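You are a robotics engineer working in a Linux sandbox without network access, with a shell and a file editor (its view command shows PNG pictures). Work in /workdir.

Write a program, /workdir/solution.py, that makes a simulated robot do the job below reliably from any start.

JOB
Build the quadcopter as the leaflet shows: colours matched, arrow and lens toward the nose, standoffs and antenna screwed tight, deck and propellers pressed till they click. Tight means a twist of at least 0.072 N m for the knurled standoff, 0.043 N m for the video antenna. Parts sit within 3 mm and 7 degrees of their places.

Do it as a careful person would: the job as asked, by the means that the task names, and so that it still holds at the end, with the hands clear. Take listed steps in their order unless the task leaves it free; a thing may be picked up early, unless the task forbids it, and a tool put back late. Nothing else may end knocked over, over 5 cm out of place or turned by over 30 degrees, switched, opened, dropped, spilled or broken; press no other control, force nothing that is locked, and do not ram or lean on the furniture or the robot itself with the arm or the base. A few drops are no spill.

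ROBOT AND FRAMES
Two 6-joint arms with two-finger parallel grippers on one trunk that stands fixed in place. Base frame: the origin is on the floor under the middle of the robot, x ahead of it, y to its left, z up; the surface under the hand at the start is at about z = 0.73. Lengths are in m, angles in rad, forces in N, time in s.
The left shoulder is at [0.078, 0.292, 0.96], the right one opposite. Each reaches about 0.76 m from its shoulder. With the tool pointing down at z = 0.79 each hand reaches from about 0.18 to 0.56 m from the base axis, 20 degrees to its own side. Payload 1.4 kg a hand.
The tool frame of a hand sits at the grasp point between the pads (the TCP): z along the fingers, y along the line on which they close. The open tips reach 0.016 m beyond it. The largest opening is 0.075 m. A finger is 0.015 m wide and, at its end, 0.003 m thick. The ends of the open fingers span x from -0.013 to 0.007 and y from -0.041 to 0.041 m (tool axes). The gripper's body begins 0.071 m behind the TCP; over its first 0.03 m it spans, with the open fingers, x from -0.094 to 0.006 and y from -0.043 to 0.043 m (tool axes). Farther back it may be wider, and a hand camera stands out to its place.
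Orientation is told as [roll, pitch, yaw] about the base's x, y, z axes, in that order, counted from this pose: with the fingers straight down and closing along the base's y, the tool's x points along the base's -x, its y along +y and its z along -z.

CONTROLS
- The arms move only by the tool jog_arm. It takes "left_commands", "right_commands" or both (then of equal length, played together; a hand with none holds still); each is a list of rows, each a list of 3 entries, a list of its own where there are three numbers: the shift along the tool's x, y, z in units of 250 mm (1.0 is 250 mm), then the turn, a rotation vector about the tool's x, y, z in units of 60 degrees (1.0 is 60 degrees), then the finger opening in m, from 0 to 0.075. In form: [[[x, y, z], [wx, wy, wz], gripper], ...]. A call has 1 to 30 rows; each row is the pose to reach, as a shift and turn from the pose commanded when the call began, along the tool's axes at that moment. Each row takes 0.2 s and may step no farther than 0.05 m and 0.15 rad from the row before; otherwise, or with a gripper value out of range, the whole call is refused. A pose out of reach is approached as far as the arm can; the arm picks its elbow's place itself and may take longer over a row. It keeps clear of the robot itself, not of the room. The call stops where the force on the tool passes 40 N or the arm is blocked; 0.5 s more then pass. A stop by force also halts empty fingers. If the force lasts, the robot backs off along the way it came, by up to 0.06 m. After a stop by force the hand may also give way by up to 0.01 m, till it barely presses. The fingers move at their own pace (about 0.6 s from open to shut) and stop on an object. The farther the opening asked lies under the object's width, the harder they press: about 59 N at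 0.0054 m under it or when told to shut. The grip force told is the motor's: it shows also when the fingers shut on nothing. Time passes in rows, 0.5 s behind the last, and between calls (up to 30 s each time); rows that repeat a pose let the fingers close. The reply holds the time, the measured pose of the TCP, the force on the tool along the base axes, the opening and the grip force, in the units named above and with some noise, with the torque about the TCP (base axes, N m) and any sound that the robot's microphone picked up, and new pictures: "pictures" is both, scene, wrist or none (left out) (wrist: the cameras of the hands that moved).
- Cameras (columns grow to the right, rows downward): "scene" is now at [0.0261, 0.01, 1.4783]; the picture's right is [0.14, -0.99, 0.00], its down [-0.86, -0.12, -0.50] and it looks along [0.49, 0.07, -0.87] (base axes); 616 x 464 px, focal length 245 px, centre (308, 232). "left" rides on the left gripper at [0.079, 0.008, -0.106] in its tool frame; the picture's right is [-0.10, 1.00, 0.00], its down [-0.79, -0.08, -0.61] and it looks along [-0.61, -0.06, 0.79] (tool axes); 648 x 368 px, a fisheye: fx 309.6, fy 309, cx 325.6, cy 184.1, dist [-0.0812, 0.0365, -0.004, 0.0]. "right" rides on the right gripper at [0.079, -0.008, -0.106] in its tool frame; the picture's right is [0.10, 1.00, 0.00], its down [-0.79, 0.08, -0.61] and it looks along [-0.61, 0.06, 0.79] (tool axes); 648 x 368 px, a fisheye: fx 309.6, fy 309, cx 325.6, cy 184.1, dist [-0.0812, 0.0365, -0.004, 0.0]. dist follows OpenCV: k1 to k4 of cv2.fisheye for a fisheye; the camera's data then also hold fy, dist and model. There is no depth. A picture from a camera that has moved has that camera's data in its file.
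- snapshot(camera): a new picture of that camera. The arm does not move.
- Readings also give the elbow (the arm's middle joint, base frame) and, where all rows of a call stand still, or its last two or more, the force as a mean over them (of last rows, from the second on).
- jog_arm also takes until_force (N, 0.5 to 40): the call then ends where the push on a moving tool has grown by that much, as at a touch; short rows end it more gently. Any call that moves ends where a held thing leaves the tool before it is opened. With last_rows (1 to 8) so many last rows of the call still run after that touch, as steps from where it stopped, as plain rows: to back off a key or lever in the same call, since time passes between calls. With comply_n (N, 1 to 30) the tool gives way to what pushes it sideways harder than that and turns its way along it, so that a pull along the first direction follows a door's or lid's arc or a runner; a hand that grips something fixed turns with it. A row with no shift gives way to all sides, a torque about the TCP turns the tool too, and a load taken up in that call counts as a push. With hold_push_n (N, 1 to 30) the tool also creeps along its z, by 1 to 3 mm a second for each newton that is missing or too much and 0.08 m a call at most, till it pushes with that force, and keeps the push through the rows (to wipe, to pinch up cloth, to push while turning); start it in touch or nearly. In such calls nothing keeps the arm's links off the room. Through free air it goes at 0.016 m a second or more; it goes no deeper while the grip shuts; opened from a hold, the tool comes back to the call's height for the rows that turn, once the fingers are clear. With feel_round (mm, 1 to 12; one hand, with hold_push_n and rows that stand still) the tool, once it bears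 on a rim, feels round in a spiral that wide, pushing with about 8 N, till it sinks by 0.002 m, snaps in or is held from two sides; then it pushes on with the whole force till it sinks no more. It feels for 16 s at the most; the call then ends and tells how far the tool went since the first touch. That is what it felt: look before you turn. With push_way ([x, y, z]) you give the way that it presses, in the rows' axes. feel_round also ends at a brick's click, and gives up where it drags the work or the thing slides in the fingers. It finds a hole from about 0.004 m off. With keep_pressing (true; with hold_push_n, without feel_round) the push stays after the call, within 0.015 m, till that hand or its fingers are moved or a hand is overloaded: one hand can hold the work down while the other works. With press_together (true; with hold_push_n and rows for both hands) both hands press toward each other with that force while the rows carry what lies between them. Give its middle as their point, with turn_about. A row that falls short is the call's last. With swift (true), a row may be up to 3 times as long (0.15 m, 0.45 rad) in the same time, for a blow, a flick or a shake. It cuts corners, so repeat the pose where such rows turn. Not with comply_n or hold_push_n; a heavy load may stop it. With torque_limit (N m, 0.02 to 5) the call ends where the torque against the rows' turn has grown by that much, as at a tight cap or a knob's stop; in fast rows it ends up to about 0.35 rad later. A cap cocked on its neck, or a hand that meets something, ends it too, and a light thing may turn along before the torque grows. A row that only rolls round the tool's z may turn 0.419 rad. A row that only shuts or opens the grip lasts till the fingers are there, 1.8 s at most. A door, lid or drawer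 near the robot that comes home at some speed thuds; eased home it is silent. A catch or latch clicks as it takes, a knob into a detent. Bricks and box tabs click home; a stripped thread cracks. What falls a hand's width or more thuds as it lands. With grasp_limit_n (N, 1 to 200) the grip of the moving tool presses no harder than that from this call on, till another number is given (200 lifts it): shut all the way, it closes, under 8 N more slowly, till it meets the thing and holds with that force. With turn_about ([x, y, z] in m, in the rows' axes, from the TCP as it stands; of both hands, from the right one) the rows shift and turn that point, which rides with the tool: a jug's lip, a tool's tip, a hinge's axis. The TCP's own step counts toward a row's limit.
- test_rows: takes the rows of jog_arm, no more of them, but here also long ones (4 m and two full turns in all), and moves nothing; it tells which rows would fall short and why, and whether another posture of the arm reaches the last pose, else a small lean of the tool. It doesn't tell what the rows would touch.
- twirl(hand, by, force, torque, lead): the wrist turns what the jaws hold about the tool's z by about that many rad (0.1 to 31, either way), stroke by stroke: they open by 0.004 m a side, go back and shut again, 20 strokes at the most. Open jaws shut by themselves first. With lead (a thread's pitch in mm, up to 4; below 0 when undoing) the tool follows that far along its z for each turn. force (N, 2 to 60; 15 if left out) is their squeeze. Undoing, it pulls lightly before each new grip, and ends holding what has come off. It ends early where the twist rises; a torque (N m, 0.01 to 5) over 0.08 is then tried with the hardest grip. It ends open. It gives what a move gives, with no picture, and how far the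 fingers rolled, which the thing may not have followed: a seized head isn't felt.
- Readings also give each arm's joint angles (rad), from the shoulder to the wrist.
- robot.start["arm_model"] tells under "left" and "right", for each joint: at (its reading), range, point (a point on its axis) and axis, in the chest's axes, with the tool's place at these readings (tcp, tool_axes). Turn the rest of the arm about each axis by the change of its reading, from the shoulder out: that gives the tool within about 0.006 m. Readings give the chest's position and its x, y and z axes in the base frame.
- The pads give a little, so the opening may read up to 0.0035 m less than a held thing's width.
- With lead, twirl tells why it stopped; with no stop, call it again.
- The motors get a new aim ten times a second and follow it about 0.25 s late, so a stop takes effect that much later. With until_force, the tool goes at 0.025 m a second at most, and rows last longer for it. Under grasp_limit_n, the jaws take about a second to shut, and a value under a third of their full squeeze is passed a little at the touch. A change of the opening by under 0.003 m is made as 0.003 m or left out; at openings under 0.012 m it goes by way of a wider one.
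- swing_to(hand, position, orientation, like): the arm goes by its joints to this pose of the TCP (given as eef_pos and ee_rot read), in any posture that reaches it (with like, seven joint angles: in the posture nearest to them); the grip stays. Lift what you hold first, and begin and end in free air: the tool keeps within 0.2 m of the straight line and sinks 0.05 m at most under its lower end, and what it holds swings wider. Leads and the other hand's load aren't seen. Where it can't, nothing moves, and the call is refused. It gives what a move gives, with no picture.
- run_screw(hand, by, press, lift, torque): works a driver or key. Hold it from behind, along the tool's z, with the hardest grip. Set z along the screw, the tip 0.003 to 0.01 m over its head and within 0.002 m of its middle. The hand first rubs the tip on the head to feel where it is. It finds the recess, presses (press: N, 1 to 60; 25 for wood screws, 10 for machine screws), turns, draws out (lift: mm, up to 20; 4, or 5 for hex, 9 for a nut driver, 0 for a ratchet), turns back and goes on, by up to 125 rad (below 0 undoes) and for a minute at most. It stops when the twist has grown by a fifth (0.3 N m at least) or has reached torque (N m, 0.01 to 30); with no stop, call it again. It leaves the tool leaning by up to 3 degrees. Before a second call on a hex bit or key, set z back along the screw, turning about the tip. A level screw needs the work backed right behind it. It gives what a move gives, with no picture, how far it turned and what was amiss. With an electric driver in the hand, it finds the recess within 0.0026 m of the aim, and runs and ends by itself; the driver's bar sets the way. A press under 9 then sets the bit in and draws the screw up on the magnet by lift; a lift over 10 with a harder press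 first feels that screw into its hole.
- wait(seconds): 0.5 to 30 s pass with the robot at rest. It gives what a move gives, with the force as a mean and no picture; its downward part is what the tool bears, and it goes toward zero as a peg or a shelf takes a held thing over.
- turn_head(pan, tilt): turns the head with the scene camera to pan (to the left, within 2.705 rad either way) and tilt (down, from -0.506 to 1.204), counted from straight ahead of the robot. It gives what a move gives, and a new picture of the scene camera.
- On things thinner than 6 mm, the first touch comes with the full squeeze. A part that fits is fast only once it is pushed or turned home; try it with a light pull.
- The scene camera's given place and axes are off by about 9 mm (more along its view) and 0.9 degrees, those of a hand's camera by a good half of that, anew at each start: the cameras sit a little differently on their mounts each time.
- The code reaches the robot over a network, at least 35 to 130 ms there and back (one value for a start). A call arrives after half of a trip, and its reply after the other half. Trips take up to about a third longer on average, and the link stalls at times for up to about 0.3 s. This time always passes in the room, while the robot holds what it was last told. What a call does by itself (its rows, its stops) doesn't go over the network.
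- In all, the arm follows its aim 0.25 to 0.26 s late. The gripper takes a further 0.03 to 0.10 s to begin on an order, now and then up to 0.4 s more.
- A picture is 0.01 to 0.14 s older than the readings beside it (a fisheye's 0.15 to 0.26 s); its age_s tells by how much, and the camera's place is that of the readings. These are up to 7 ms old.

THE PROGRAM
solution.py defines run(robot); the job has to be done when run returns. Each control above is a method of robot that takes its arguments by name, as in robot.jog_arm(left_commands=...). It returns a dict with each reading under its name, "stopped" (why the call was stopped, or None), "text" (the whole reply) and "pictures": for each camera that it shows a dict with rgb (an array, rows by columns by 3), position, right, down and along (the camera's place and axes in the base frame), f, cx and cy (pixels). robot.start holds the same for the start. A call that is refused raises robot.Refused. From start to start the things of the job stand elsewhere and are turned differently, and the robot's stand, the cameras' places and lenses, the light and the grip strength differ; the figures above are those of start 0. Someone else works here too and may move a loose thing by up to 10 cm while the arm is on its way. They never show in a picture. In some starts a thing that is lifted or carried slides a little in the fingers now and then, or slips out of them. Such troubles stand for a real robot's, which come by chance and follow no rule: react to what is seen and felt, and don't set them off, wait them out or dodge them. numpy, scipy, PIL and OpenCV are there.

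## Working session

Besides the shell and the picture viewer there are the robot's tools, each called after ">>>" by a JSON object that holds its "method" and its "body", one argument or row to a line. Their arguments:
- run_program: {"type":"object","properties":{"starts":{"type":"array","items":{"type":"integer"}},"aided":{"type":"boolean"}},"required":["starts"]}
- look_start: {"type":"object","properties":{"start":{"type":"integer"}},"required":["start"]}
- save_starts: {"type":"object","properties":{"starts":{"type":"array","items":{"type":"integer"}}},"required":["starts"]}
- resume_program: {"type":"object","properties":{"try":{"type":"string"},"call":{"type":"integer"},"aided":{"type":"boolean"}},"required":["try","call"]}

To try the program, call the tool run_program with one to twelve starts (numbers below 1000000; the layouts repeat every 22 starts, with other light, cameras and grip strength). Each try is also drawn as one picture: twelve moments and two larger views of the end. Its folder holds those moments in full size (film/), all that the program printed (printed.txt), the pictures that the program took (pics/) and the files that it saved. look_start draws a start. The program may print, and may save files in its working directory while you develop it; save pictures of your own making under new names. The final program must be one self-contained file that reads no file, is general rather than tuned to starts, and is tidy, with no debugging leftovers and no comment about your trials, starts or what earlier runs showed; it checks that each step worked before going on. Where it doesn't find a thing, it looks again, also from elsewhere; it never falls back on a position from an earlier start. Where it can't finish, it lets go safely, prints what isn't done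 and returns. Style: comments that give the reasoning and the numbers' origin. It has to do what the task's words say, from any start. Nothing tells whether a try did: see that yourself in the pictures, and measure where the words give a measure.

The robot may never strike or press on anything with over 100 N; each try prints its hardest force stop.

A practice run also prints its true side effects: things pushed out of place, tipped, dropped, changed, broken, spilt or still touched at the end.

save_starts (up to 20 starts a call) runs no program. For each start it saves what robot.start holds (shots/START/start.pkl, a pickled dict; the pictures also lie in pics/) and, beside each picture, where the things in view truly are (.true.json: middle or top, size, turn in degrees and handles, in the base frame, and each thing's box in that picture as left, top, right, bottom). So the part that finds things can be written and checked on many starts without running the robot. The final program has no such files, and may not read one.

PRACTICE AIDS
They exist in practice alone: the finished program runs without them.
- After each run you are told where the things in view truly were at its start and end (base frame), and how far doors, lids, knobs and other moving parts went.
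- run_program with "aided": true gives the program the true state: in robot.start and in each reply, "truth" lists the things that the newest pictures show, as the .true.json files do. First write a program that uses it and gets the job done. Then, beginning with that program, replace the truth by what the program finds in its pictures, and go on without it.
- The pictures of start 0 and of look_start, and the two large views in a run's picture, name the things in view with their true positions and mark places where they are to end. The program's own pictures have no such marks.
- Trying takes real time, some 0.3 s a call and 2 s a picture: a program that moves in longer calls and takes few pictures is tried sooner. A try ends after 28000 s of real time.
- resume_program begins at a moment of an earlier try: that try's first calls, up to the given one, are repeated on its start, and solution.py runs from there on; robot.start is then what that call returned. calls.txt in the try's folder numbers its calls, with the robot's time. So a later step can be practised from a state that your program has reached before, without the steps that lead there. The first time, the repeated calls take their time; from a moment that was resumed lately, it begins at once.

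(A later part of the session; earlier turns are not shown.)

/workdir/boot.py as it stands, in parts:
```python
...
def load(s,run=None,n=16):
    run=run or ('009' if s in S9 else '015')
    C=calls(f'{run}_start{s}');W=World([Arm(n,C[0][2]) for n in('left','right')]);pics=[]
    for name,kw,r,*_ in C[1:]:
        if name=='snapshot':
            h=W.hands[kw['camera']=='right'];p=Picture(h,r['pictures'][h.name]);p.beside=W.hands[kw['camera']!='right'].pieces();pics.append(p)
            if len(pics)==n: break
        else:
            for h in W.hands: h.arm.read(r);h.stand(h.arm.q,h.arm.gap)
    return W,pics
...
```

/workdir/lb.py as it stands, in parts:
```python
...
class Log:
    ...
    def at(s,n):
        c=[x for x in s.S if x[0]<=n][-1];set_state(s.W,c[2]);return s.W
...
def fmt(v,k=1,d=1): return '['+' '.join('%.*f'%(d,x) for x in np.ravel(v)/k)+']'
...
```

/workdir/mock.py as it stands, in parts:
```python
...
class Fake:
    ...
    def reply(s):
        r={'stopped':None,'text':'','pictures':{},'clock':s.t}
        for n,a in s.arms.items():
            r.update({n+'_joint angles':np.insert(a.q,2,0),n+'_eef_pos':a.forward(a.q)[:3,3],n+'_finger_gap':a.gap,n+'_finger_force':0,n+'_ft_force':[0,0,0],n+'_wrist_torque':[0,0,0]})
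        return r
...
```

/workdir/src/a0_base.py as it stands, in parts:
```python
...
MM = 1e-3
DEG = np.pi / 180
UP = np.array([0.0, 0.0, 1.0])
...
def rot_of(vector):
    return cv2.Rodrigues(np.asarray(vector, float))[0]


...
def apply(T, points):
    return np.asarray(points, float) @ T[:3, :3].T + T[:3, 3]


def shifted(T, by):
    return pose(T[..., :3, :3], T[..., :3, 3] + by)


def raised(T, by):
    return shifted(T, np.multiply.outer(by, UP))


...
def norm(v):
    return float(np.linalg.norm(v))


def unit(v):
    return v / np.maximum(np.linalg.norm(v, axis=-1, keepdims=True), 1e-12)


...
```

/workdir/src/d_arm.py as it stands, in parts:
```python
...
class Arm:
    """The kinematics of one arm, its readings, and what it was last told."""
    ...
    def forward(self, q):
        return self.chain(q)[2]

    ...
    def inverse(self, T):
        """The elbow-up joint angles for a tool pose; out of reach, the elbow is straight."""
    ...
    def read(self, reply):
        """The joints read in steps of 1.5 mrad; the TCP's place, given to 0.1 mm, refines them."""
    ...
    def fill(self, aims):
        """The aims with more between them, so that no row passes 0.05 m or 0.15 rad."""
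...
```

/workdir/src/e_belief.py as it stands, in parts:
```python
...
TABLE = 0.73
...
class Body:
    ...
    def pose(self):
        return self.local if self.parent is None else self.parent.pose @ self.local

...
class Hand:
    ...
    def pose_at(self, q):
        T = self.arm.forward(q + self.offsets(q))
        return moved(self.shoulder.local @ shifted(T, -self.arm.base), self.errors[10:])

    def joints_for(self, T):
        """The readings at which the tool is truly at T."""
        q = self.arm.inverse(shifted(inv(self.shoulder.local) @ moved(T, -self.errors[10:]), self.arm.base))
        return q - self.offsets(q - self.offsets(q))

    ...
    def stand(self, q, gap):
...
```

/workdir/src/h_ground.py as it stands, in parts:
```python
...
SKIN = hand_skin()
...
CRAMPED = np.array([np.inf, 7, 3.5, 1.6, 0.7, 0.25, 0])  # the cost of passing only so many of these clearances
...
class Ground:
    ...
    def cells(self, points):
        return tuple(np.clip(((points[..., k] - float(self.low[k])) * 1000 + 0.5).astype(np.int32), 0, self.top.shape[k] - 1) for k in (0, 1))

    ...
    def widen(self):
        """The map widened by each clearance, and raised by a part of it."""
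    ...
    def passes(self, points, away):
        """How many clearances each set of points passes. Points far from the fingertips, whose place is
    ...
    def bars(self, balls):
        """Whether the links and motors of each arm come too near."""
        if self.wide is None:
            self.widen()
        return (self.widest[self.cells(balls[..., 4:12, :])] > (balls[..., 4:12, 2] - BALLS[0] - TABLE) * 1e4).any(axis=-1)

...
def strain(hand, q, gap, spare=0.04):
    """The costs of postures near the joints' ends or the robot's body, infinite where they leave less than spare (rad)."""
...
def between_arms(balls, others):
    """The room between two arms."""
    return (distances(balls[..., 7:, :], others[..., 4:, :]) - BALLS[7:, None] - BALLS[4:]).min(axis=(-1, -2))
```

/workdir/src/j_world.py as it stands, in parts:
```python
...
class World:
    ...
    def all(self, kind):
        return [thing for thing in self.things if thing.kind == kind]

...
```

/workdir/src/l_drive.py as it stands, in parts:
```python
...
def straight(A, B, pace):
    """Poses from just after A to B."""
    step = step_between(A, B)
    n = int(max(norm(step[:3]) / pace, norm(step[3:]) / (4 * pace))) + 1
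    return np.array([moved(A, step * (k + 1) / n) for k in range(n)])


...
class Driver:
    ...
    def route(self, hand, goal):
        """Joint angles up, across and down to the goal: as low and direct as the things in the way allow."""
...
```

View /workdir/v/a.png

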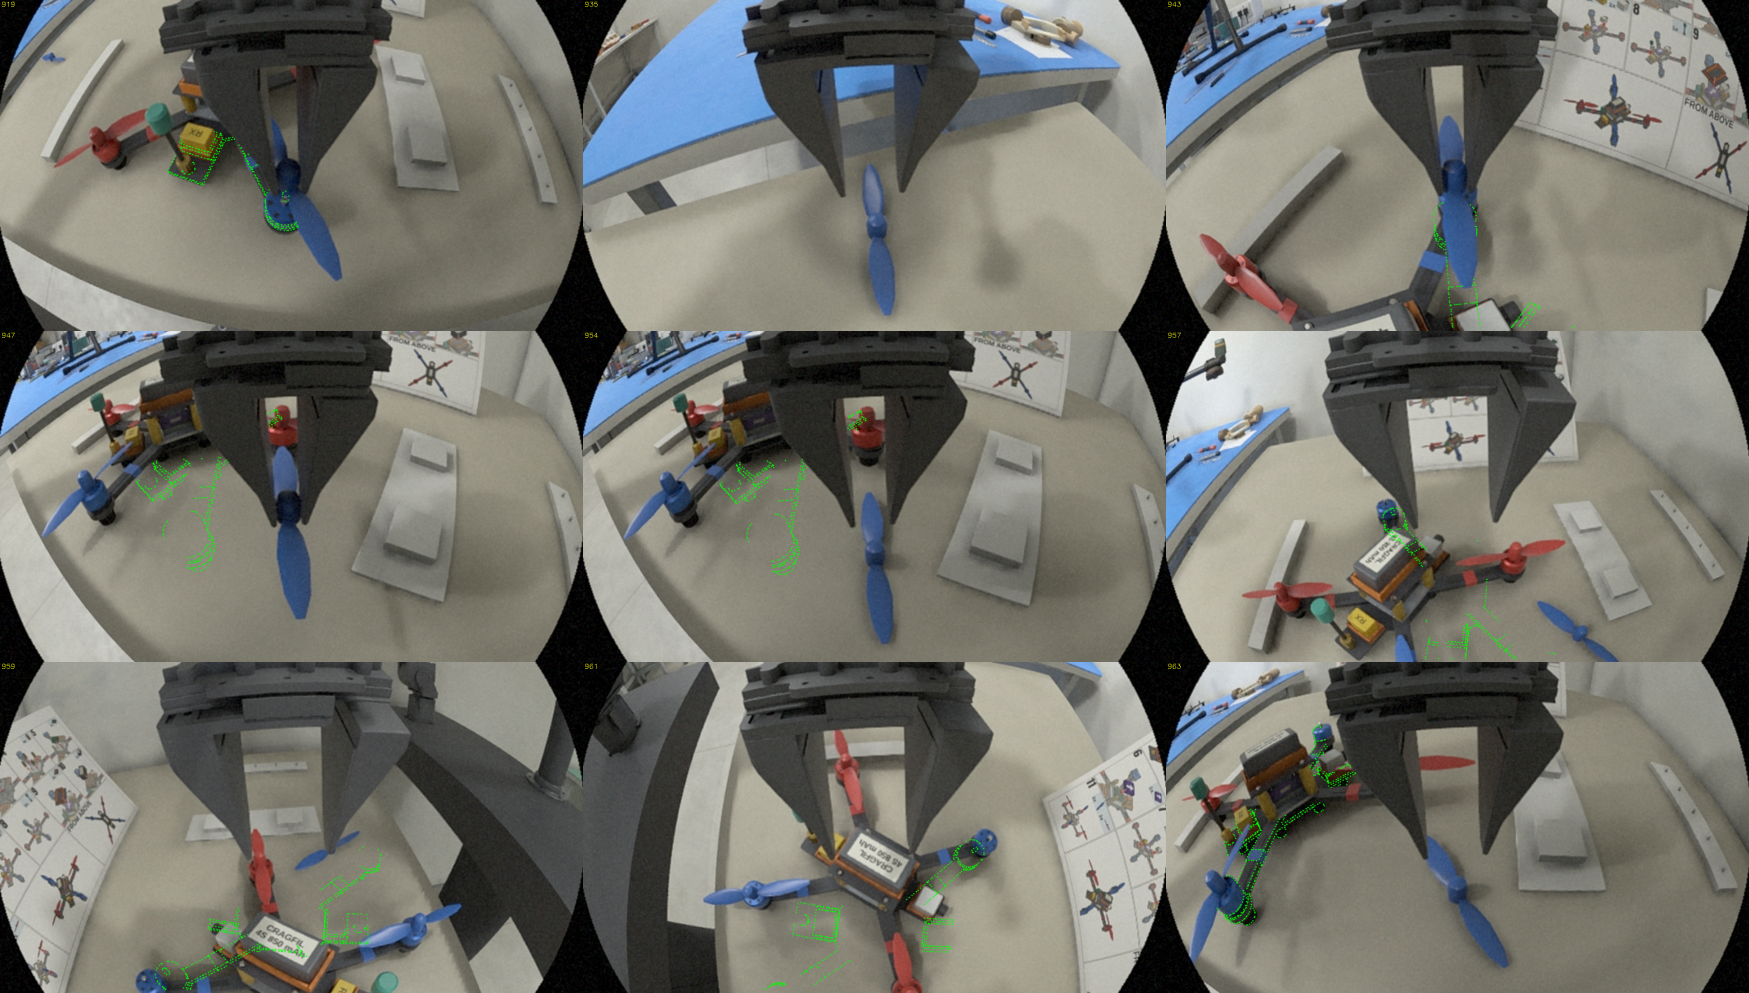

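```bash
cd /workdir && cat src/h_ground.py; cat > e1.py <<'E'
exec(open('lb.py').read())
L=Log('022_127');W=L.at(934);h=W.hands[0];h.arm.read(L.C[934][2]);T0=h.arm.forward(h.arm.q);an=W.all('antenna')[0];top=apply(an.pose,(0,0,.0723));print('antenna top',fmt(top,MM))
for row in L.C[935][1]['left_commands'][:12]:
    T=T0@pose(rot_of(np.array(row[1])*60*DEG),np.array(row[0])*.25);T=h.pose_at(h.arm.inverse(T));P=apply(T,SKIN[:,:3]+np.outer(SKIN[:,3],(0,.0145,0)))
    d=np.hypot(norm(P[:,:2]-top[:2],axis=1) if 0 else np.linalg.norm(P[:,:2]-top[:2],axis=1),np.maximum(P[:,2]-top[2],0))
    print(fmt(T[:3,3],MM,0),'lowest %.0f'%(P[:,2].min()/MM),'nearest to antenna axis %.0f'%(d.min()/MM),fmt(P[d.argmin()],MM,0))
E
./py e1.py
```

```text
# ---------------------------------------------------------------------------
# Room for the hands. The table is a map of heights, so a hand that clears it at
# the bottom of its way also clears it all the way straight down and up.
# ---------------------------------------------------------------------------

def hand_skin():
    """Points on the hand with the side of their finger (or 0) and their distance from the tips, sparser with that."""
    body = [box(-94, 7, -44, 44, -101, -61, ""), rod(-44, 0, 30, -140, -101, ""), box(0, 70, -12, 12, -123, -107, ""),
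            turned(box(-16, 16, -25, 25, -16, 16, ""), rot_y(-38 * DEG), (84, 0, -113))]
    random, found = np.random.default_rng(0), []
    for side, solids in ((1, finger_solids(1)), (-1, finger_solids(-1)), (0, body)):
        shape = Shape([(points, "finger") for points, _ in solids])
        faces = np.vstack([points[ConvexHull(points).simplices] for points, _ in solids]) * MM
        points = np.vstack([shape.corners, shape.points, *(random.dirichlet(np.ones(3), 60) @ faces)])
        while len(points):
            away = norm(points[0] - (0, 0, 0.016))
            found.append((*points[0], side, away))
            points = points[np.linalg.norm(points - points[0], axis=1) > 0.0017 + 0.11 * away]
    return np.array(found)


SKIN = hand_skin()
CLEARANCES = np.array([0.8, 1.6, 2.6, 4, 6, 9, 13, 18, 24]) * MM
CRAMPED = np.array([np.inf, 7, 3.5, 1.6, 0.7, 0.25, 0])  # the cost of passing only so many of these clearances


def disc(radius):
    x = np.arange(-int(radius), int(radius) + 1)
    return (np.hypot(x, x[:, None]) <= radius).astype(np.uint8)


class Ground:
    """Heights over the table in tenths of a mm, on cells of 1 mm."""

    def __init__(self, pieces, low, high):
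        self.low = np.array(low, float)
        self.top = np.zeros(np.rint((high - self.low) / MM).astype(int), np.uint16)
        self.wide = None
        for shape, T in pieces:
            corners = apply(T, shape.corners)[:, :2]
            a, b = self.cells(corners.min(axis=0)), np.add(self.cells(corners.max(axis=0)), 1)
            x, y = np.meshgrid(*[self.low[k] + np.arange(a[k], b[k]) * MM for k in (0, 1)], indexing="ij")
            self.fill((slice(a[0], b[0]), slice(a[1], b[1])), heights(shape, T, x, y)[0])

    def cells(self, points):
        return tuple(np.clip(((points[..., k] - float(self.low[k])) * 1000 + 0.5).astype(np.int32), 0, self.top.shape[k] - 1) for k in (0, 1))

    def fill(self, where, z):
        self.top[where] = np.maximum(self.top[where], (z - TABLE) * 1e4)

    def wall_in(self, table):
        """A wall may stand 15 mm from the table's right edge, and as near its left one a bench, 45 mm higher, with things on it."""
        half = SHAPES["table"].high[1]
        self.fill(np.s_[:, :self.cells(table - half - 0.012)[1]], 2.0)
        for beyond, height in ((0.01, 0.048), (0.06, 0.08), (0.13, 0.15)):
            self.fill(np.s_[:, self.cells(table + half + beyond)[1]:], TABLE + height)

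    def widen(self):
        """The map widened by each clearance, and raised by a part of it."""
        layers, top, done = [], self.top, 0
        for r in CLEARANCES / MM:
            top = cv2.dilate(self.top, disc(r + 0.3)) if r < 5 else cv2.dilate(top, disc(r - done))
            layers.append(top + (top > 0) * np.uint16(4 * r))
            done = r
        self.wide = np.array(layers).ravel()
        self.widest = cv2.dilate(self.top, np.ones((2 * int(BALLS[0] / MM) + 13,) * 2, np.uint8))

    def passes(self, points, away):
        """How many clearances each set of points passes. Points far from the fingertips, whose place is
        less sure, begin at a wider one."""
        if self.wide is None:
            self.widen()
        i, j = self.cells(points)
        index = i * self.top.shape[1] + j + (np.digitize(away, (0.022, 0.045, 0.075)) * self.top.size).astype(np.int32)
        z = (points[..., 2] - TABLE) * 1e4
        passed, left = np.zeros(len(points), int), np.arange(len(points))
        for k in range(len(CRAMPED) - 1, 0, -1):
            clear = (self.wide.take(index[left] + (k - 1) * self.top.size) <= z[left]).all(axis=1)
            passed[left[clear]], left = k, left[~clear]
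        return passed

    def cramp(self, poses, gaps):
        """The cost of the hand's lack of room at each pose."""
        cost = np.zeros(len(poses))
        for k in range(0, len(poses), 500):
            T, gap = poses[k:k + 500].astype(np.float32), np.broadcast_to(gaps, len(poses))[k:k + 500]
            points = np.c_[SKIN[:, :3], np.ones(len(SKIN)), SKIN[:, 3]].astype(np.float32) @ np.concatenate(
                [T[:, :3].transpose(0, 2, 1), (T[:, :3, 1] * gap[:, None] / 2)[:, None].astype(np.float32)], axis=1)
            points[..., 2] -= 0.03 * np.maximum(SKIN[:, 4] - 0.01, 0)
            lowest = points[..., 2].min(axis=1) - TABLE
            cost[k:k + 500] = np.inf
            above = np.flatnonzero(lowest > 0)
            cost[k + above] = CRAMPED[self.passes(points[above], SKIN[:, 4])] + 0.8 * np.exp(-lowest[above] / 0.0015)
        return cost

    def bars(self, balls):
        """Whether the links and motors of each arm come too near."""
        if self.wide is None:
            self.widen()
        return (self.widest[self.cells(balls[..., 4:12, :])] > (balls[..., 4:12, 2] - BALLS[0] - TABLE) * 1e4).any(axis=-1)

    def room(self, reserved=None, table=None):
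        """From each cell to the nearest that isn't bare, or is within 10 mm of the reserved points or the table's rim."""
        taken = np.zeros(self.top.shape, np.uint8)
        if table is not None:
            half = SHAPES["table"].high
            (x0, y0), (x1, y1) = self.cells(table - half), self.cells(table + half)
            taken[:] = 1
            taken[x0:x1, y0:y1] = 0
        if reserved is not None:
            taken[self.cells(reserved)] = 1
        return cv2.distanceTransform(((self.top == 0) & (cv2.dilate(taken, disc(10)) == 0)).astype(np.uint8), cv2.DIST_L2, 3) * MM


def joint_bounds(q):
    """The elbow is kept from straightening and folding, and the fourth joint from where it sticks."""
    low, high = JOINT_LOW + 0 * q, JOINT_HIGH + 0 * q
    low[..., 2], high[..., 2], high[..., 3] = 0.42, 2.54, np.clip(1.34 + 0.3 * (q[..., 2] - 0.8), 1.34, 1.46)
    return low, high


def strain(hand, q, gap, spare=0.04):
    """The costs of postures near the joints' ends or the robot's body, infinite where they leave less than spare (rad)."""
    low, high = joint_bounds(q)
    margin = np.minimum(q - low, high - q) - spare
    cost, i = np.full(len(q), np.inf), np.flatnonzero(margin.min(axis=1) > 0)
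    apart = hand.arm.clearance(q[i], np.broadcast_to(gap, len(q))[i]) - 0.008 - spare / 10 - hand.arm.wary
    cost[i] = 1.5 * (np.maximum(1 - margin[i] / 0.25, 0) ** 2).sum(axis=1) + np.where(apart < 0, np.inf, 1.5 * np.maximum(1 - apart / 0.03, 0) ** 2)
    return cost


def between_arms(balls, others):
    """The room between two arms."""
    return (distances(balls[..., 7:, :], others[..., 4:, :]) - BALLS[7:, None] - BALLS[4:]).min(axis=(-1, -2))
antenna top [317.5 87.6 821.2]
[283 7 824] lowest 807 nearest to antenna axis 53 [316 42 848]
[298 41 827] lowest 809 nearest to antenna axis 25 [322 67 834]
[312 74 827] lowest 809 nearest to antenna axis 3 [317 91 814]
[325 108 827] lowest 810 nearest to antenna axis 4 [320 90 817]
[339 141 827] lowest 810 nearest to antenna axis 39 [337 121 823]
[354 174 822] lowest 805 nearest to antenna axis 75 [353 153 824]
[354 174 822] lowest 805 nearest to antenna axis 75 [353 153 824]
[364 188 817] lowest 799 nearest to antenna axis 93 [367 166 826]
[374 202 811] lowest 794 nearest to antenna axis 106 [321 143 911]
[385 217 807] lowest 789 nearest to antenna axis 106 [336 150 904]
[395 233 803] lowest 786 nearest to antenna axis 109 [351 159 897]
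[404 250 799] lowest 782 nearest to antenna axis 117 [366 169 890]
```

```bash
cd /workdir && cat > e1.py <<'E'
exec(open('lb.py').read())
L=Log('022_127');W=L.at(934);hand=W.hands[0];hand.arm.read(L.C[934][2]);hand.stand(hand.arm.q,hand.arm.gap);print(fmt(hand.q,1,2),fmt(hand.pose[:3,3],MM))
from types import SimpleNamespace as NS
goal=hand.pose_at(Arm('left',L.C[935][2]).q);hand.arm.opening=.029
held, other = hand.held, W.other(hand)
ground, others = W.ground(held), other.arm.balls(other.q)
gap = max(hand.gap, hand.arm.opening)
points = SKIN[:, :3] + np.outer(SKIN[:, 3], (0, gap / 2, 0))
haven, low, routes = hand.arm.base + (0.31, 0.1 * hand.arm.side, 0), min(hand.pose[2, 3], goal[2, 3]), []
for rise in (0, 0.03, 0.06, 0.1, 0.15):
    for pull in (0, 0.07, 0.18):
        legs = []
        for T in (hand.pose, goal):
            up = raised(T, max(low + rise - T[2, 3], 0))
            inward = (haven - up[:3, 3]) * (1, 1, 0)
            pulled = shifted(up, unit(inward) * min(pull, norm(inward)))
            legs.append(hand.joints_for(np.concatenate([T[None], straight(T, up, 0.03), straight(up, pulled, 0.04)])))
        a, b = legs[0][-1], legs[1][-1]
        across = hand.pose_at(np.linspace(a, b, int(max(np.abs(b - a).max() / 0.13, norm(b[:3] - a[:3]) / 0.11)) + 2))
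        across = hand.joints_for(raised(across, np.maximum(low + rise - across[:, 2, 3], 0)))
        path = np.vstack([legs[0][1:], across, legs[1][::-1]])
        poses, balls = hand.pose_at(path), hand.arm.balls(path)
        skin = points @ poses[:, :3, :3].transpose(0, 2, 1) + poses[:, None, :3, 3] - 0.012 * UP
        A=np.minimum(CRAMPED[ground.passes(skin, np.ones(len(points)))], 30);B=30 * ground.bars(balls);C=np.minimum(strain(hand, path, gap, -0.02) / 2, 60);D=60 * (between_arms(balls, others) < 0)
        print(rise,pull,len(path),'%.1f %.1f %.1f %.1f'%(A.sum(),B.sum(),C.sum(),D.sum()),np.flatnonzero(C>30),fmt(path[C.argmax()],1,2))
E
./py e1.py
```

```text
[0.76 0.66 1.58 1.00 1.40 0.99] [285.4 3.6 831.0]
0 0 21 64.2 0.0 0.6 0.0 [] [-0.44 1.20 0.68 1.21 1.69 0.87]
0 0.07 18 120.2 0.0 0.2 0.0 [] [-0.44 1.20 0.68 1.21 1.69 0.87]
0 0.18 19 60.2 0.0 0.2 0.0 [] [-0.44 1.20 0.68 1.21 1.69 0.87]
0.03 0 23 63.2 0.0 3.6 0.0 [] [-0.43 1.19 0.57 1.32 1.69 0.87]
0.03 0.07 19 97.2 0.0 1.0 0.0 [] [-0.43 1.19 0.57 1.32 1.69 0.87]
0.03 0.18 20 60.2 0.0 1.0 0.0 [] [-0.43 1.19 0.57 1.32 1.69 0.87]
0.06 0 25 0.0 0.0 542.4 0.0 [14 15 16 17 18 19 20 21 22] [-0.08 1.08 0.67 1.38 1.60 0.90]
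0.06 0.07 20 3.9 0.0 120.6 0.0 [16 17] [-0.43 1.27 0.30 1.51 1.69 0.87]
0.06 0.18 21 2.3 0.0 120.6 0.0 [17 18] [-0.43 1.27 0.30 1.51 1.69 0.87]
0.1 0 28 0.0 0.0 842.1 0.0 [12 13 14 15 16 17 18 19 20 21 22 23 24 25] [0.20 0.89 0.87 1.41 1.53 0.93]
0.1 0.07 24 0.0 0.0 241.1 0.0 [18 19 20 21] [-0.39 0.99 0.68 1.42 1.69 0.91]
0.1 0.18 24 0.0 0.0 240.7 0.0 [18 19 20 21] [-0.39 0.98 0.69 1.41 1.69 0.91]
0.15 0 30 0.0 0.0 1202.7 0.0 [ 8  9 10 11 12 13 14 15 16 17 18 19 20 21 22 23 24 25 26 27] [0.53 0.66 1.09 1.46 1.45 0.96]
0.15 0.07 27 0.0 0.0 784.3 0.0 [12 13 14 15 16 17 18 19 20 21 22 23 24] [0.08 0.68 1.04 1.45 1.57 0.89]
0.15 0.18 27 0.0 0.0 424.8 0.0 [18 19 20 21 22 23 24] [-0.34 0.84 0.76 1.50 1.69 0.96]
```

```bash
cd /workdir && cat > routes.py <<'E'
# travels in logged runs: clearance of the rows that were sent, and of the present router's path
exec(open('lb.py').read())
def depth(W,hand,path,gap,ground):
    q=np.vstack([np.linspace(a,b,5,endpoint=False) for a,b in zip(path,path[1:])]);T=hand.pose_at(q)
    pts=SKIN[:,:3]+np.outer(SKIN[:,3],(0,gap/2,0))
    if hand.held: pts=np.vstack([pts,apply(hand.held.local,hand.held.shape.points[::5])])
    far=(np.linalg.norm(T[:,:2,3]-T[0,:2,3],axis=1)>.01)&(np.linalg.norm(T[:,:2,3]-T[-1,:2,3],axis=1)>.01)
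    if not far.any(): return -99,None
    T=T[far];P=pts@T[:,:3,:3].transpose(0,2,1)+T[:,None,:3,3]
    if ground.wide is None: ground.widen()
    top=ground.wide.reshape(9,*ground.top.shape)[4]
    d=top[ground.cells(P)]*1e-4+TABLE-P[...,2];i=np.unravel_index(d.argmax(),d.shape);return min(d.max()/MM,99),P[i]
tot=bad=bad2=0;cpu=0;lens=[]
for r in sys.argv[1:]:
    L=Log(r);D=Driver.__new__(Driver);D.world=L.W;D.hands=L.W.hands
    for n,c in L.C.items():
        if n<35 or c[0]!='jog_arm' or not isinstance(c[2],dict) or c[2]['stopped']: continue
        names=[k[:-9] for k in c[1] if k.endswith('commands')]
        prev=max(k for k in L.C if k<n and L.C[k][0]!='snapshot' and isinstance(L.C[k][2],dict));nm=names[0]
        if len(names)>1 or norm(np.subtract(c[2][nm+'_eef_pos'],L.C[prev][2][nm+'_eef_pos'])[:2])<.06 or len(c[1][nm+'_commands'])==30 or len(L.C[prev][1].get(nm+'_commands',[]))==30: continue
        if min(c[2][nm+'_eef_pos'][2],L.C[prev][2][nm+'_eef_pos'][2])<.765: continue
        W=L.at(n-1);hand=W.hands[nm=='right']
        for h in W.hands: h.arm.read(L.C[prev][2]);h.stand(h.arm.q,h.arm.gap)
        op=c[1][nm+'_commands'][-1][2];hand.arm.opening=op
        for h in W.hands:
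            if h.held and (h is not hand or op>0): h.held.found=False;h.held=None
        T0=hand.arm.forward(hand.q);path=[hand.q]+[hand.arm.inverse(T0@pose(rot_of(np.array(x[1])*60*DEG),np.array(x[0])*.25)) for x in c[1][nm+'_commands']]
        gap=max(op,hand.gap);g=W.ground(hand.held);d,P=depth(W,hand,path,gap,g)
        t0=time.time();new=D.route(hand,hand.pose_at(Arm(nm,c[2]).q));cpu+=time.time()-t0
        d2,P2=depth(W,hand,[hand.q,*new],gap,g);st=np.isinf(strain(hand,new,gap,-.02)).sum()
        tot+=1;bad+=d>0;bad2+=d2>0;lens.append((len(path)-2,len(hand.arm.fill(new))))
        if d>0 or d2>0 or st: print(r,n,nm,hand.held.kind if hand.held else '-','old %.0f'%d,fmt(P,MM,0),'new %.0f'%d2,fmt(P2,MM,0) if d2>0 else '','strained',st,flush=True)
print('routes',tot,'old hits',bad,'new hits',bad2,'cpu %.2f'%(cpu/tot),'rows',np.mean(lens,axis=0))
E
(./py routes.py 022_127 022_134 022_125 022_135 022_129 > /tmp/r1.txt 2>&1 &); ./py routes.py 021_136 021_116 021_117 021_119 021_122; sleep 5; cat /tmp/r1.txt; ./py -c "
exec(open('boot.py').read());print(len(SKIN))"
```

```text
021_136 975 right deck old 0 [463 142 792] new -40  strained 0
021_116 1067 right - old -29 [604 -96 768] new -37  strained 2
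021_117 970 left red propeller old 22 [475 164 801] new 22 [473 160 802] strained 0
021_119 834 right antenna old 2 [370 45 790] new 6 [366 43 781] strained 0
021_119 1031 left - old 4 [498 17 786] new -38  strained 0
routes 327 old hits 4 new hits 2 cpu 0.22 rows [19.35 19.78]
022_127 638 left power board old 3 [419 40 790] new -7  strained 0
022_127 935 left - old 14 [310 83 809] new 10 [320 98 814] strained 0
022_125 1099 left blue propeller old 21 [366 103 802] new 18 [366 104 806] strained 0
routes 310 old hits 3 new hits 2 cpu 0.22 rows [19.1  19.44]
452
```

```bash
cd /workdir && wc -l src/*.py && cat mk && cat src/l_drive.py
```

```text
   104 src/a0_base.py
    31 src/aa_paint.py
   100 src/b_solid.py
   136 src/c_parts.py
   166 src/d_arm.py
   185 src/e_belief.py
   273 src/f_see.py
   153 src/g_find.py
   136 src/h_ground.py
   102 src/i_grips.py
   315 src/j_world.py
   297 src/k_plan.py
   211 src/l_drive.py
   292 src/m_handle.py
   361 src/n_build.py
  2862 total
#!/bin/bash
cd /workdir; cat src/*.py devtail.py ${1:-ex.py} > solution.py; python3 -m py_compile solution.py


# ---------------------------------------------------------------------------
# Moving and looking.
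# ---------------------------------------------------------------------------

# The survey's views for either hand: the camera's x and its y to the hand's own side (m), the hand's
# turn to that side and its lean forward (degrees). They keep the hands within 0.39 m of the middle,
# as a wall may stand at the table's edge.
SURVEY = [(0.28, 0.14, 0, 3), (0.15, 0.14, 0, 0), (0.15, 0.32, 0, 0), (0.28, 0.32, 0, 3), (0.44, 0.33, -80, 0),
          (0.38, 0.24, 0, 12), (0.44, 0.17, 80, 0), (0.29, 0.18, 70, 0)]
SURVEY_HEIGHT = 1.06


def straight(A, B, pace):
    """Poses from just after A to B."""
    step = step_between(A, B)
    n = int(max(norm(step[:3]) / pace, norm(step[3:]) / (4 * pace))) + 1
    return np.array([moved(A, step * (k + 1) / n) for k in range(n)])


class Trouble(Exception):
    """A step didn't go as planned; the caller looks again and tries anew."""


class Driver:
    def __init__(self, robot):
        self.robot = robot
        self.world = World([Arm(name, robot.start) for name in ("left", "right")])
        self.hands = self.world.hands
        self.restless = False

    def note(self, reply):
        for hand in self.hands:
            hand.arm.read(reply)
        self.present()
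        return reply

    def present(self):
        """Sets the belief's hands where they are now, after work on older pictures."""
        for hand in self.hands:
            hand.stand(hand.arm.q, hand.arm.gap)

    def play(self, aims, hold=0, **options):
        """Sends each hand through its aims. The reply tells whether that was cut short."""
        aims = {hand.arm: hand.arm.fill(some) for hand, some in aims.items()}
        n = max(map(len, aims.values())) + hold
        for k in range(0, n, 30):
            part = {arm: (rows + rows[-1:] * n)[k:min(k + 30, n)] for arm, rows in aims.items()}
            commands = {arm.name + "_commands": arm.rows(rows, arm.opening) for arm, rows in part.items()}
            reply = self.note(self.robot.jog_arm(**commands, **options))
            fell_short = re.search(r"out of reach.*?row (\d+)", reply["text"])
            refused = bool(fell_short) or "robot's body" in (reply["stopped"] or "")
            reply["short"] = bool(reply["stopped"]) or refused
            for arm, rows in part.items():
                arm.doubt = LOST if reply["short"] else arm.doubt + DRIFT * min(0.05 + norm(rows[-1] - arm.aim), 1.5)
                if fell_short and not reply["stopped"] and norm(arm.force) > 6:  # it goes on pushing as in the row before
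                    arm.aim = ([arm.aim] + rows)[min(int(fell_short[1]), len(rows)) - 1]
                else:
                    arm.aim = arm.q.copy() if reply["short"] else rows[-1]
                arm.step = np.zeros(6)
                arm.wary += 0.003 * refused
            if reply["short"]:
                break
        return reply

    def move(self, paths, hold=1, free=True, **options):
        """Takes each hand along its path of joint angles; free: through free air."""
        trails = {hand: np.array([hand.arm.q, *path]) for hand, path in paths.items()}
        reply = self.play({hand: hand.arm.aims_along(path) for hand, path in paths.items()}, hold, **options)
        if reply["short"] and free:
            raise Trouble(reply["stopped"] or "a pose was out of reach")
        self.restless = max(norm(trail[-1] - trail[-5:][0]) for trail in trails.values()) > 0.15
        for hand, trail in trails.items():
            hand.arm.step = (trail[-1] - trail[-3:][0]) * free
        if free and (not self.restless or any(hand.arm.doubt is LOST for hand in paths)):
            self.settle()
        return reply

    def settle(self):
        """The arms creep on for up to a second after a long move."""
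        for _ in range(4):
            if self.restless:
                before = [hand.arm.q for hand in self.hands]
                self.note(self.robot.wait(seconds=0.5))
                self.restless = max(np.abs(hand.arm.q - q).max() for hand, q in zip(self.hands, before)) > 0.003
        for hand in self.hands:
            if hand.arm.step.any():
                hand.arm.learn()

    def glide(self, hand, T, pace=0.015, **options):
        """Straight to T, at so many metres a row."""
        path = hand.joints_for(straight(hand.pose, T, pace))
        if np.isinf(strain(hand, path[-1:], hand.gap, -0.1)[0]):
            raise Trouble("a pose is out of reach")
        return self.move({hand: path}, **options)

    def close_in(self, hand, T):
        """Straight to T through free air. Where the arm ends well off to a side, it goes on once more."""
        self.glide(hand, T)
        if norm(hand.arm.force) > 10 and norm((hand.pose - T)[:3, 3]) > 0.008:
            raise Trouble("something is in the hand's way")
        if norm((hand.pose - T)[:3, 3] * (1, 1, 0.5)) > 0.0022:
            self.glide(hand, T, 0.004)

    def descend(self, hand, T, within=0.0015):
        """The last few mm down to T, where something may be in the way. Friction may hold the arm short of it; it is then
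        aimed lower by as much, which is about 0.6 N for each mm. More than 8 mm isn't friction. Tells how far above T it ends."""
        lower = 0.0
        for _ in range(3):
            self.glide(hand, raised(T, -lower), 0.004, free=False)
            short = hand.pose[2, 3] - T[2, 3]
            if -0.0028 < short < within or short > 0.008:
                break
            lower += min(short, 0.004) if short > 0 else short / 2
        return short

    def bend(self, hand, q, force):
        return hand.arm.bend(q, PAD_MIDDLE if hand.held is None else apply(hand.held.local, hand.held.shape.middle), force)

    def lean_on(self, hand, force, q=None):
        """Pushes straight down where the joints read q, or where they are."""
        q = hand.q if q is None else q
        bend = self.bend(hand, q, force)
        return self.play({hand: np.linspace(hand.arm.aim, q + bend + hand.arm.trail(q) * np.tanh(bend / 0.01), 5)[1:]}, 1)

    def push_along(self, hand, poses, force, **options):
        """Through the poses, pushing straight down all the way."""
        path = hand.joints_for(poses)
        return self.play({hand: [aim + self.bend(hand, q, force) for aim, q in zip(hand.arm.aims_along(path), path)]}, **options)

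    def ease(self, hand):
        """Takes the push off, so that the hand stays where it is when the fingers open."""
        self.play({hand: np.linspace(hand.arm.aim, hand.q, 3)[1:]})

    def rise(self, hand, by):
        """Straight up as far as the joints allow. A stop on the way, as when a finger brushes past, doesn't end it;
        the hand then also moves away from the robot's body."""
        goal = raised(hand.pose, by)
        for _ in range(3):
            path = hand.joints_for(straight(hand.pose, goal, 0.012))
            low, high = joint_bounds(path)
            if not self.move({hand: np.clip(path, low - 0.06, high + 0.06)}, 0, False)["short"]:
                return
            goal = shifted(goal, (0.01 * (hand.arm.clearance(hand.q, hand.gap) < 0.01), 0, 0))

    def route(self, hand, goal):
        """Joint angles up, across and down to the goal: as low and direct as the things in the way allow."""
        held, other = hand.held, self.world.other(hand)
        ground, others = self.world.ground(held), other.arm.balls(other.q)
        gap = max(hand.gap, hand.arm.opening)
        points = SKIN[:, :3] + np.outer(SKIN[:, 3], (0, gap / 2, 0))
        if held:
            points = np.vstack([points, apply(held.local, held.shape.points[held.shape.rank < 200 / len(held.shape.rank)])])
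        haven, low, routes = hand.arm.base + (0.31, 0.1 * hand.arm.side, 0), min(hand.pose[2, 3], goal[2, 3]), []
        for rise in (0, 0.03, 0.06, 0.1, 0.15):
            for pull in (0, 0.07, 0.18):
                legs = []
                for T in (hand.pose, goal):
                    up = raised(T, max(low + rise - T[2, 3], 0))
                    inward = (haven - up[:3, 3]) * (1, 1, 0)
                    pulled = shifted(up, unit(inward) * min(pull, norm(inward)))
                    legs.append(hand.joints_for(np.concatenate([T[None], straight(T, up, 0.03), straight(up, pulled, 0.04)])))
                a, b = legs[0][-1], legs[1][-1]
                across = hand.pose_at(np.linspace(a, b, int(max(np.abs(b - a).max() / 0.13, norm(b[:3] - a[:3]) / 0.11)) + 2))
                across = hand.joints_for(raised(across, np.maximum(low + rise - across[:, 2, 3], 0)))
                path = np.vstack([legs[0][1:], across, legs[1][::-1]])
                poses, balls = hand.pose_at(path), hand.arm.balls(path)
                skin = points @ poses[:, :3, :3].transpose(0, 2, 1) + poses[:, None, :3, 3] - 0.012 * UP
                trouble = (np.minimum(CRAMPED[ground.passes(skin, np.ones(len(points)))], 30) + 30 * ground.bars(balls)
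                           + np.minimum(strain(hand, path, gap, -0.02) / 2, 60) + 60 * (between_arms(balls, others) < 0))
                routes.append((trouble.sum() + 0.1 * len(path) + 10 * rise, path))
        return min(routes, key=lambda route: route[0])[1]

    def travel(self, hand, goal):
        self.move({hand: self.route(hand, goal)})

    def park(self, hand):
        if norm(hand.q - hand.arm.parked) > 0.1:
            self.travel(hand, hand.pose_at(hand.arm.parked))

    def set_fingers(self, hand, opening, squeeze=FULL):
        hand.arm.opening = min(opening, WIDEST)
        options = {} if squeeze == hand.arm.limit else {"grasp_limit_n": squeeze}
        hand.arm.limit = squeeze
        return self.play({hand: [hand.arm.aim]}, **options)

    def shoot(self, hand):
        self.settle()
        picture = Picture(hand, self.robot.snapshot(camera=hand.name)["pictures"][hand.name])
        picture.beside = self.world.other(hand).pieces()
        return picture

    def look(self, hand):
        self.present()
        picture = self.shoot(hand).develop()
        self.world.observe_fingers(picture)
        return picture

    def survey(self, shift=0.0):
        """Pictures of the whole table from both hands; shift: so much farther ahead and lower than usual."""
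        pictures = []
        for x, y, turn, lean in SURVEY:
            paths = {}
            for hand in self.hands:
                side = -hand.arm.side
                R = rot_z(side * turn * DEG) @ rot_y(-lean * DEG) @ DOWN
                paths[hand] = [hand.arm.inverse(pose(R, (x + shift, side * y, SURVEY_HEIGHT - abs(shift)) - R @ hand.camera.local[:3, 3]))]
            self.move(paths)
            pictures += [self.shoot(hand) for hand in self.hands]
        return pictures
```

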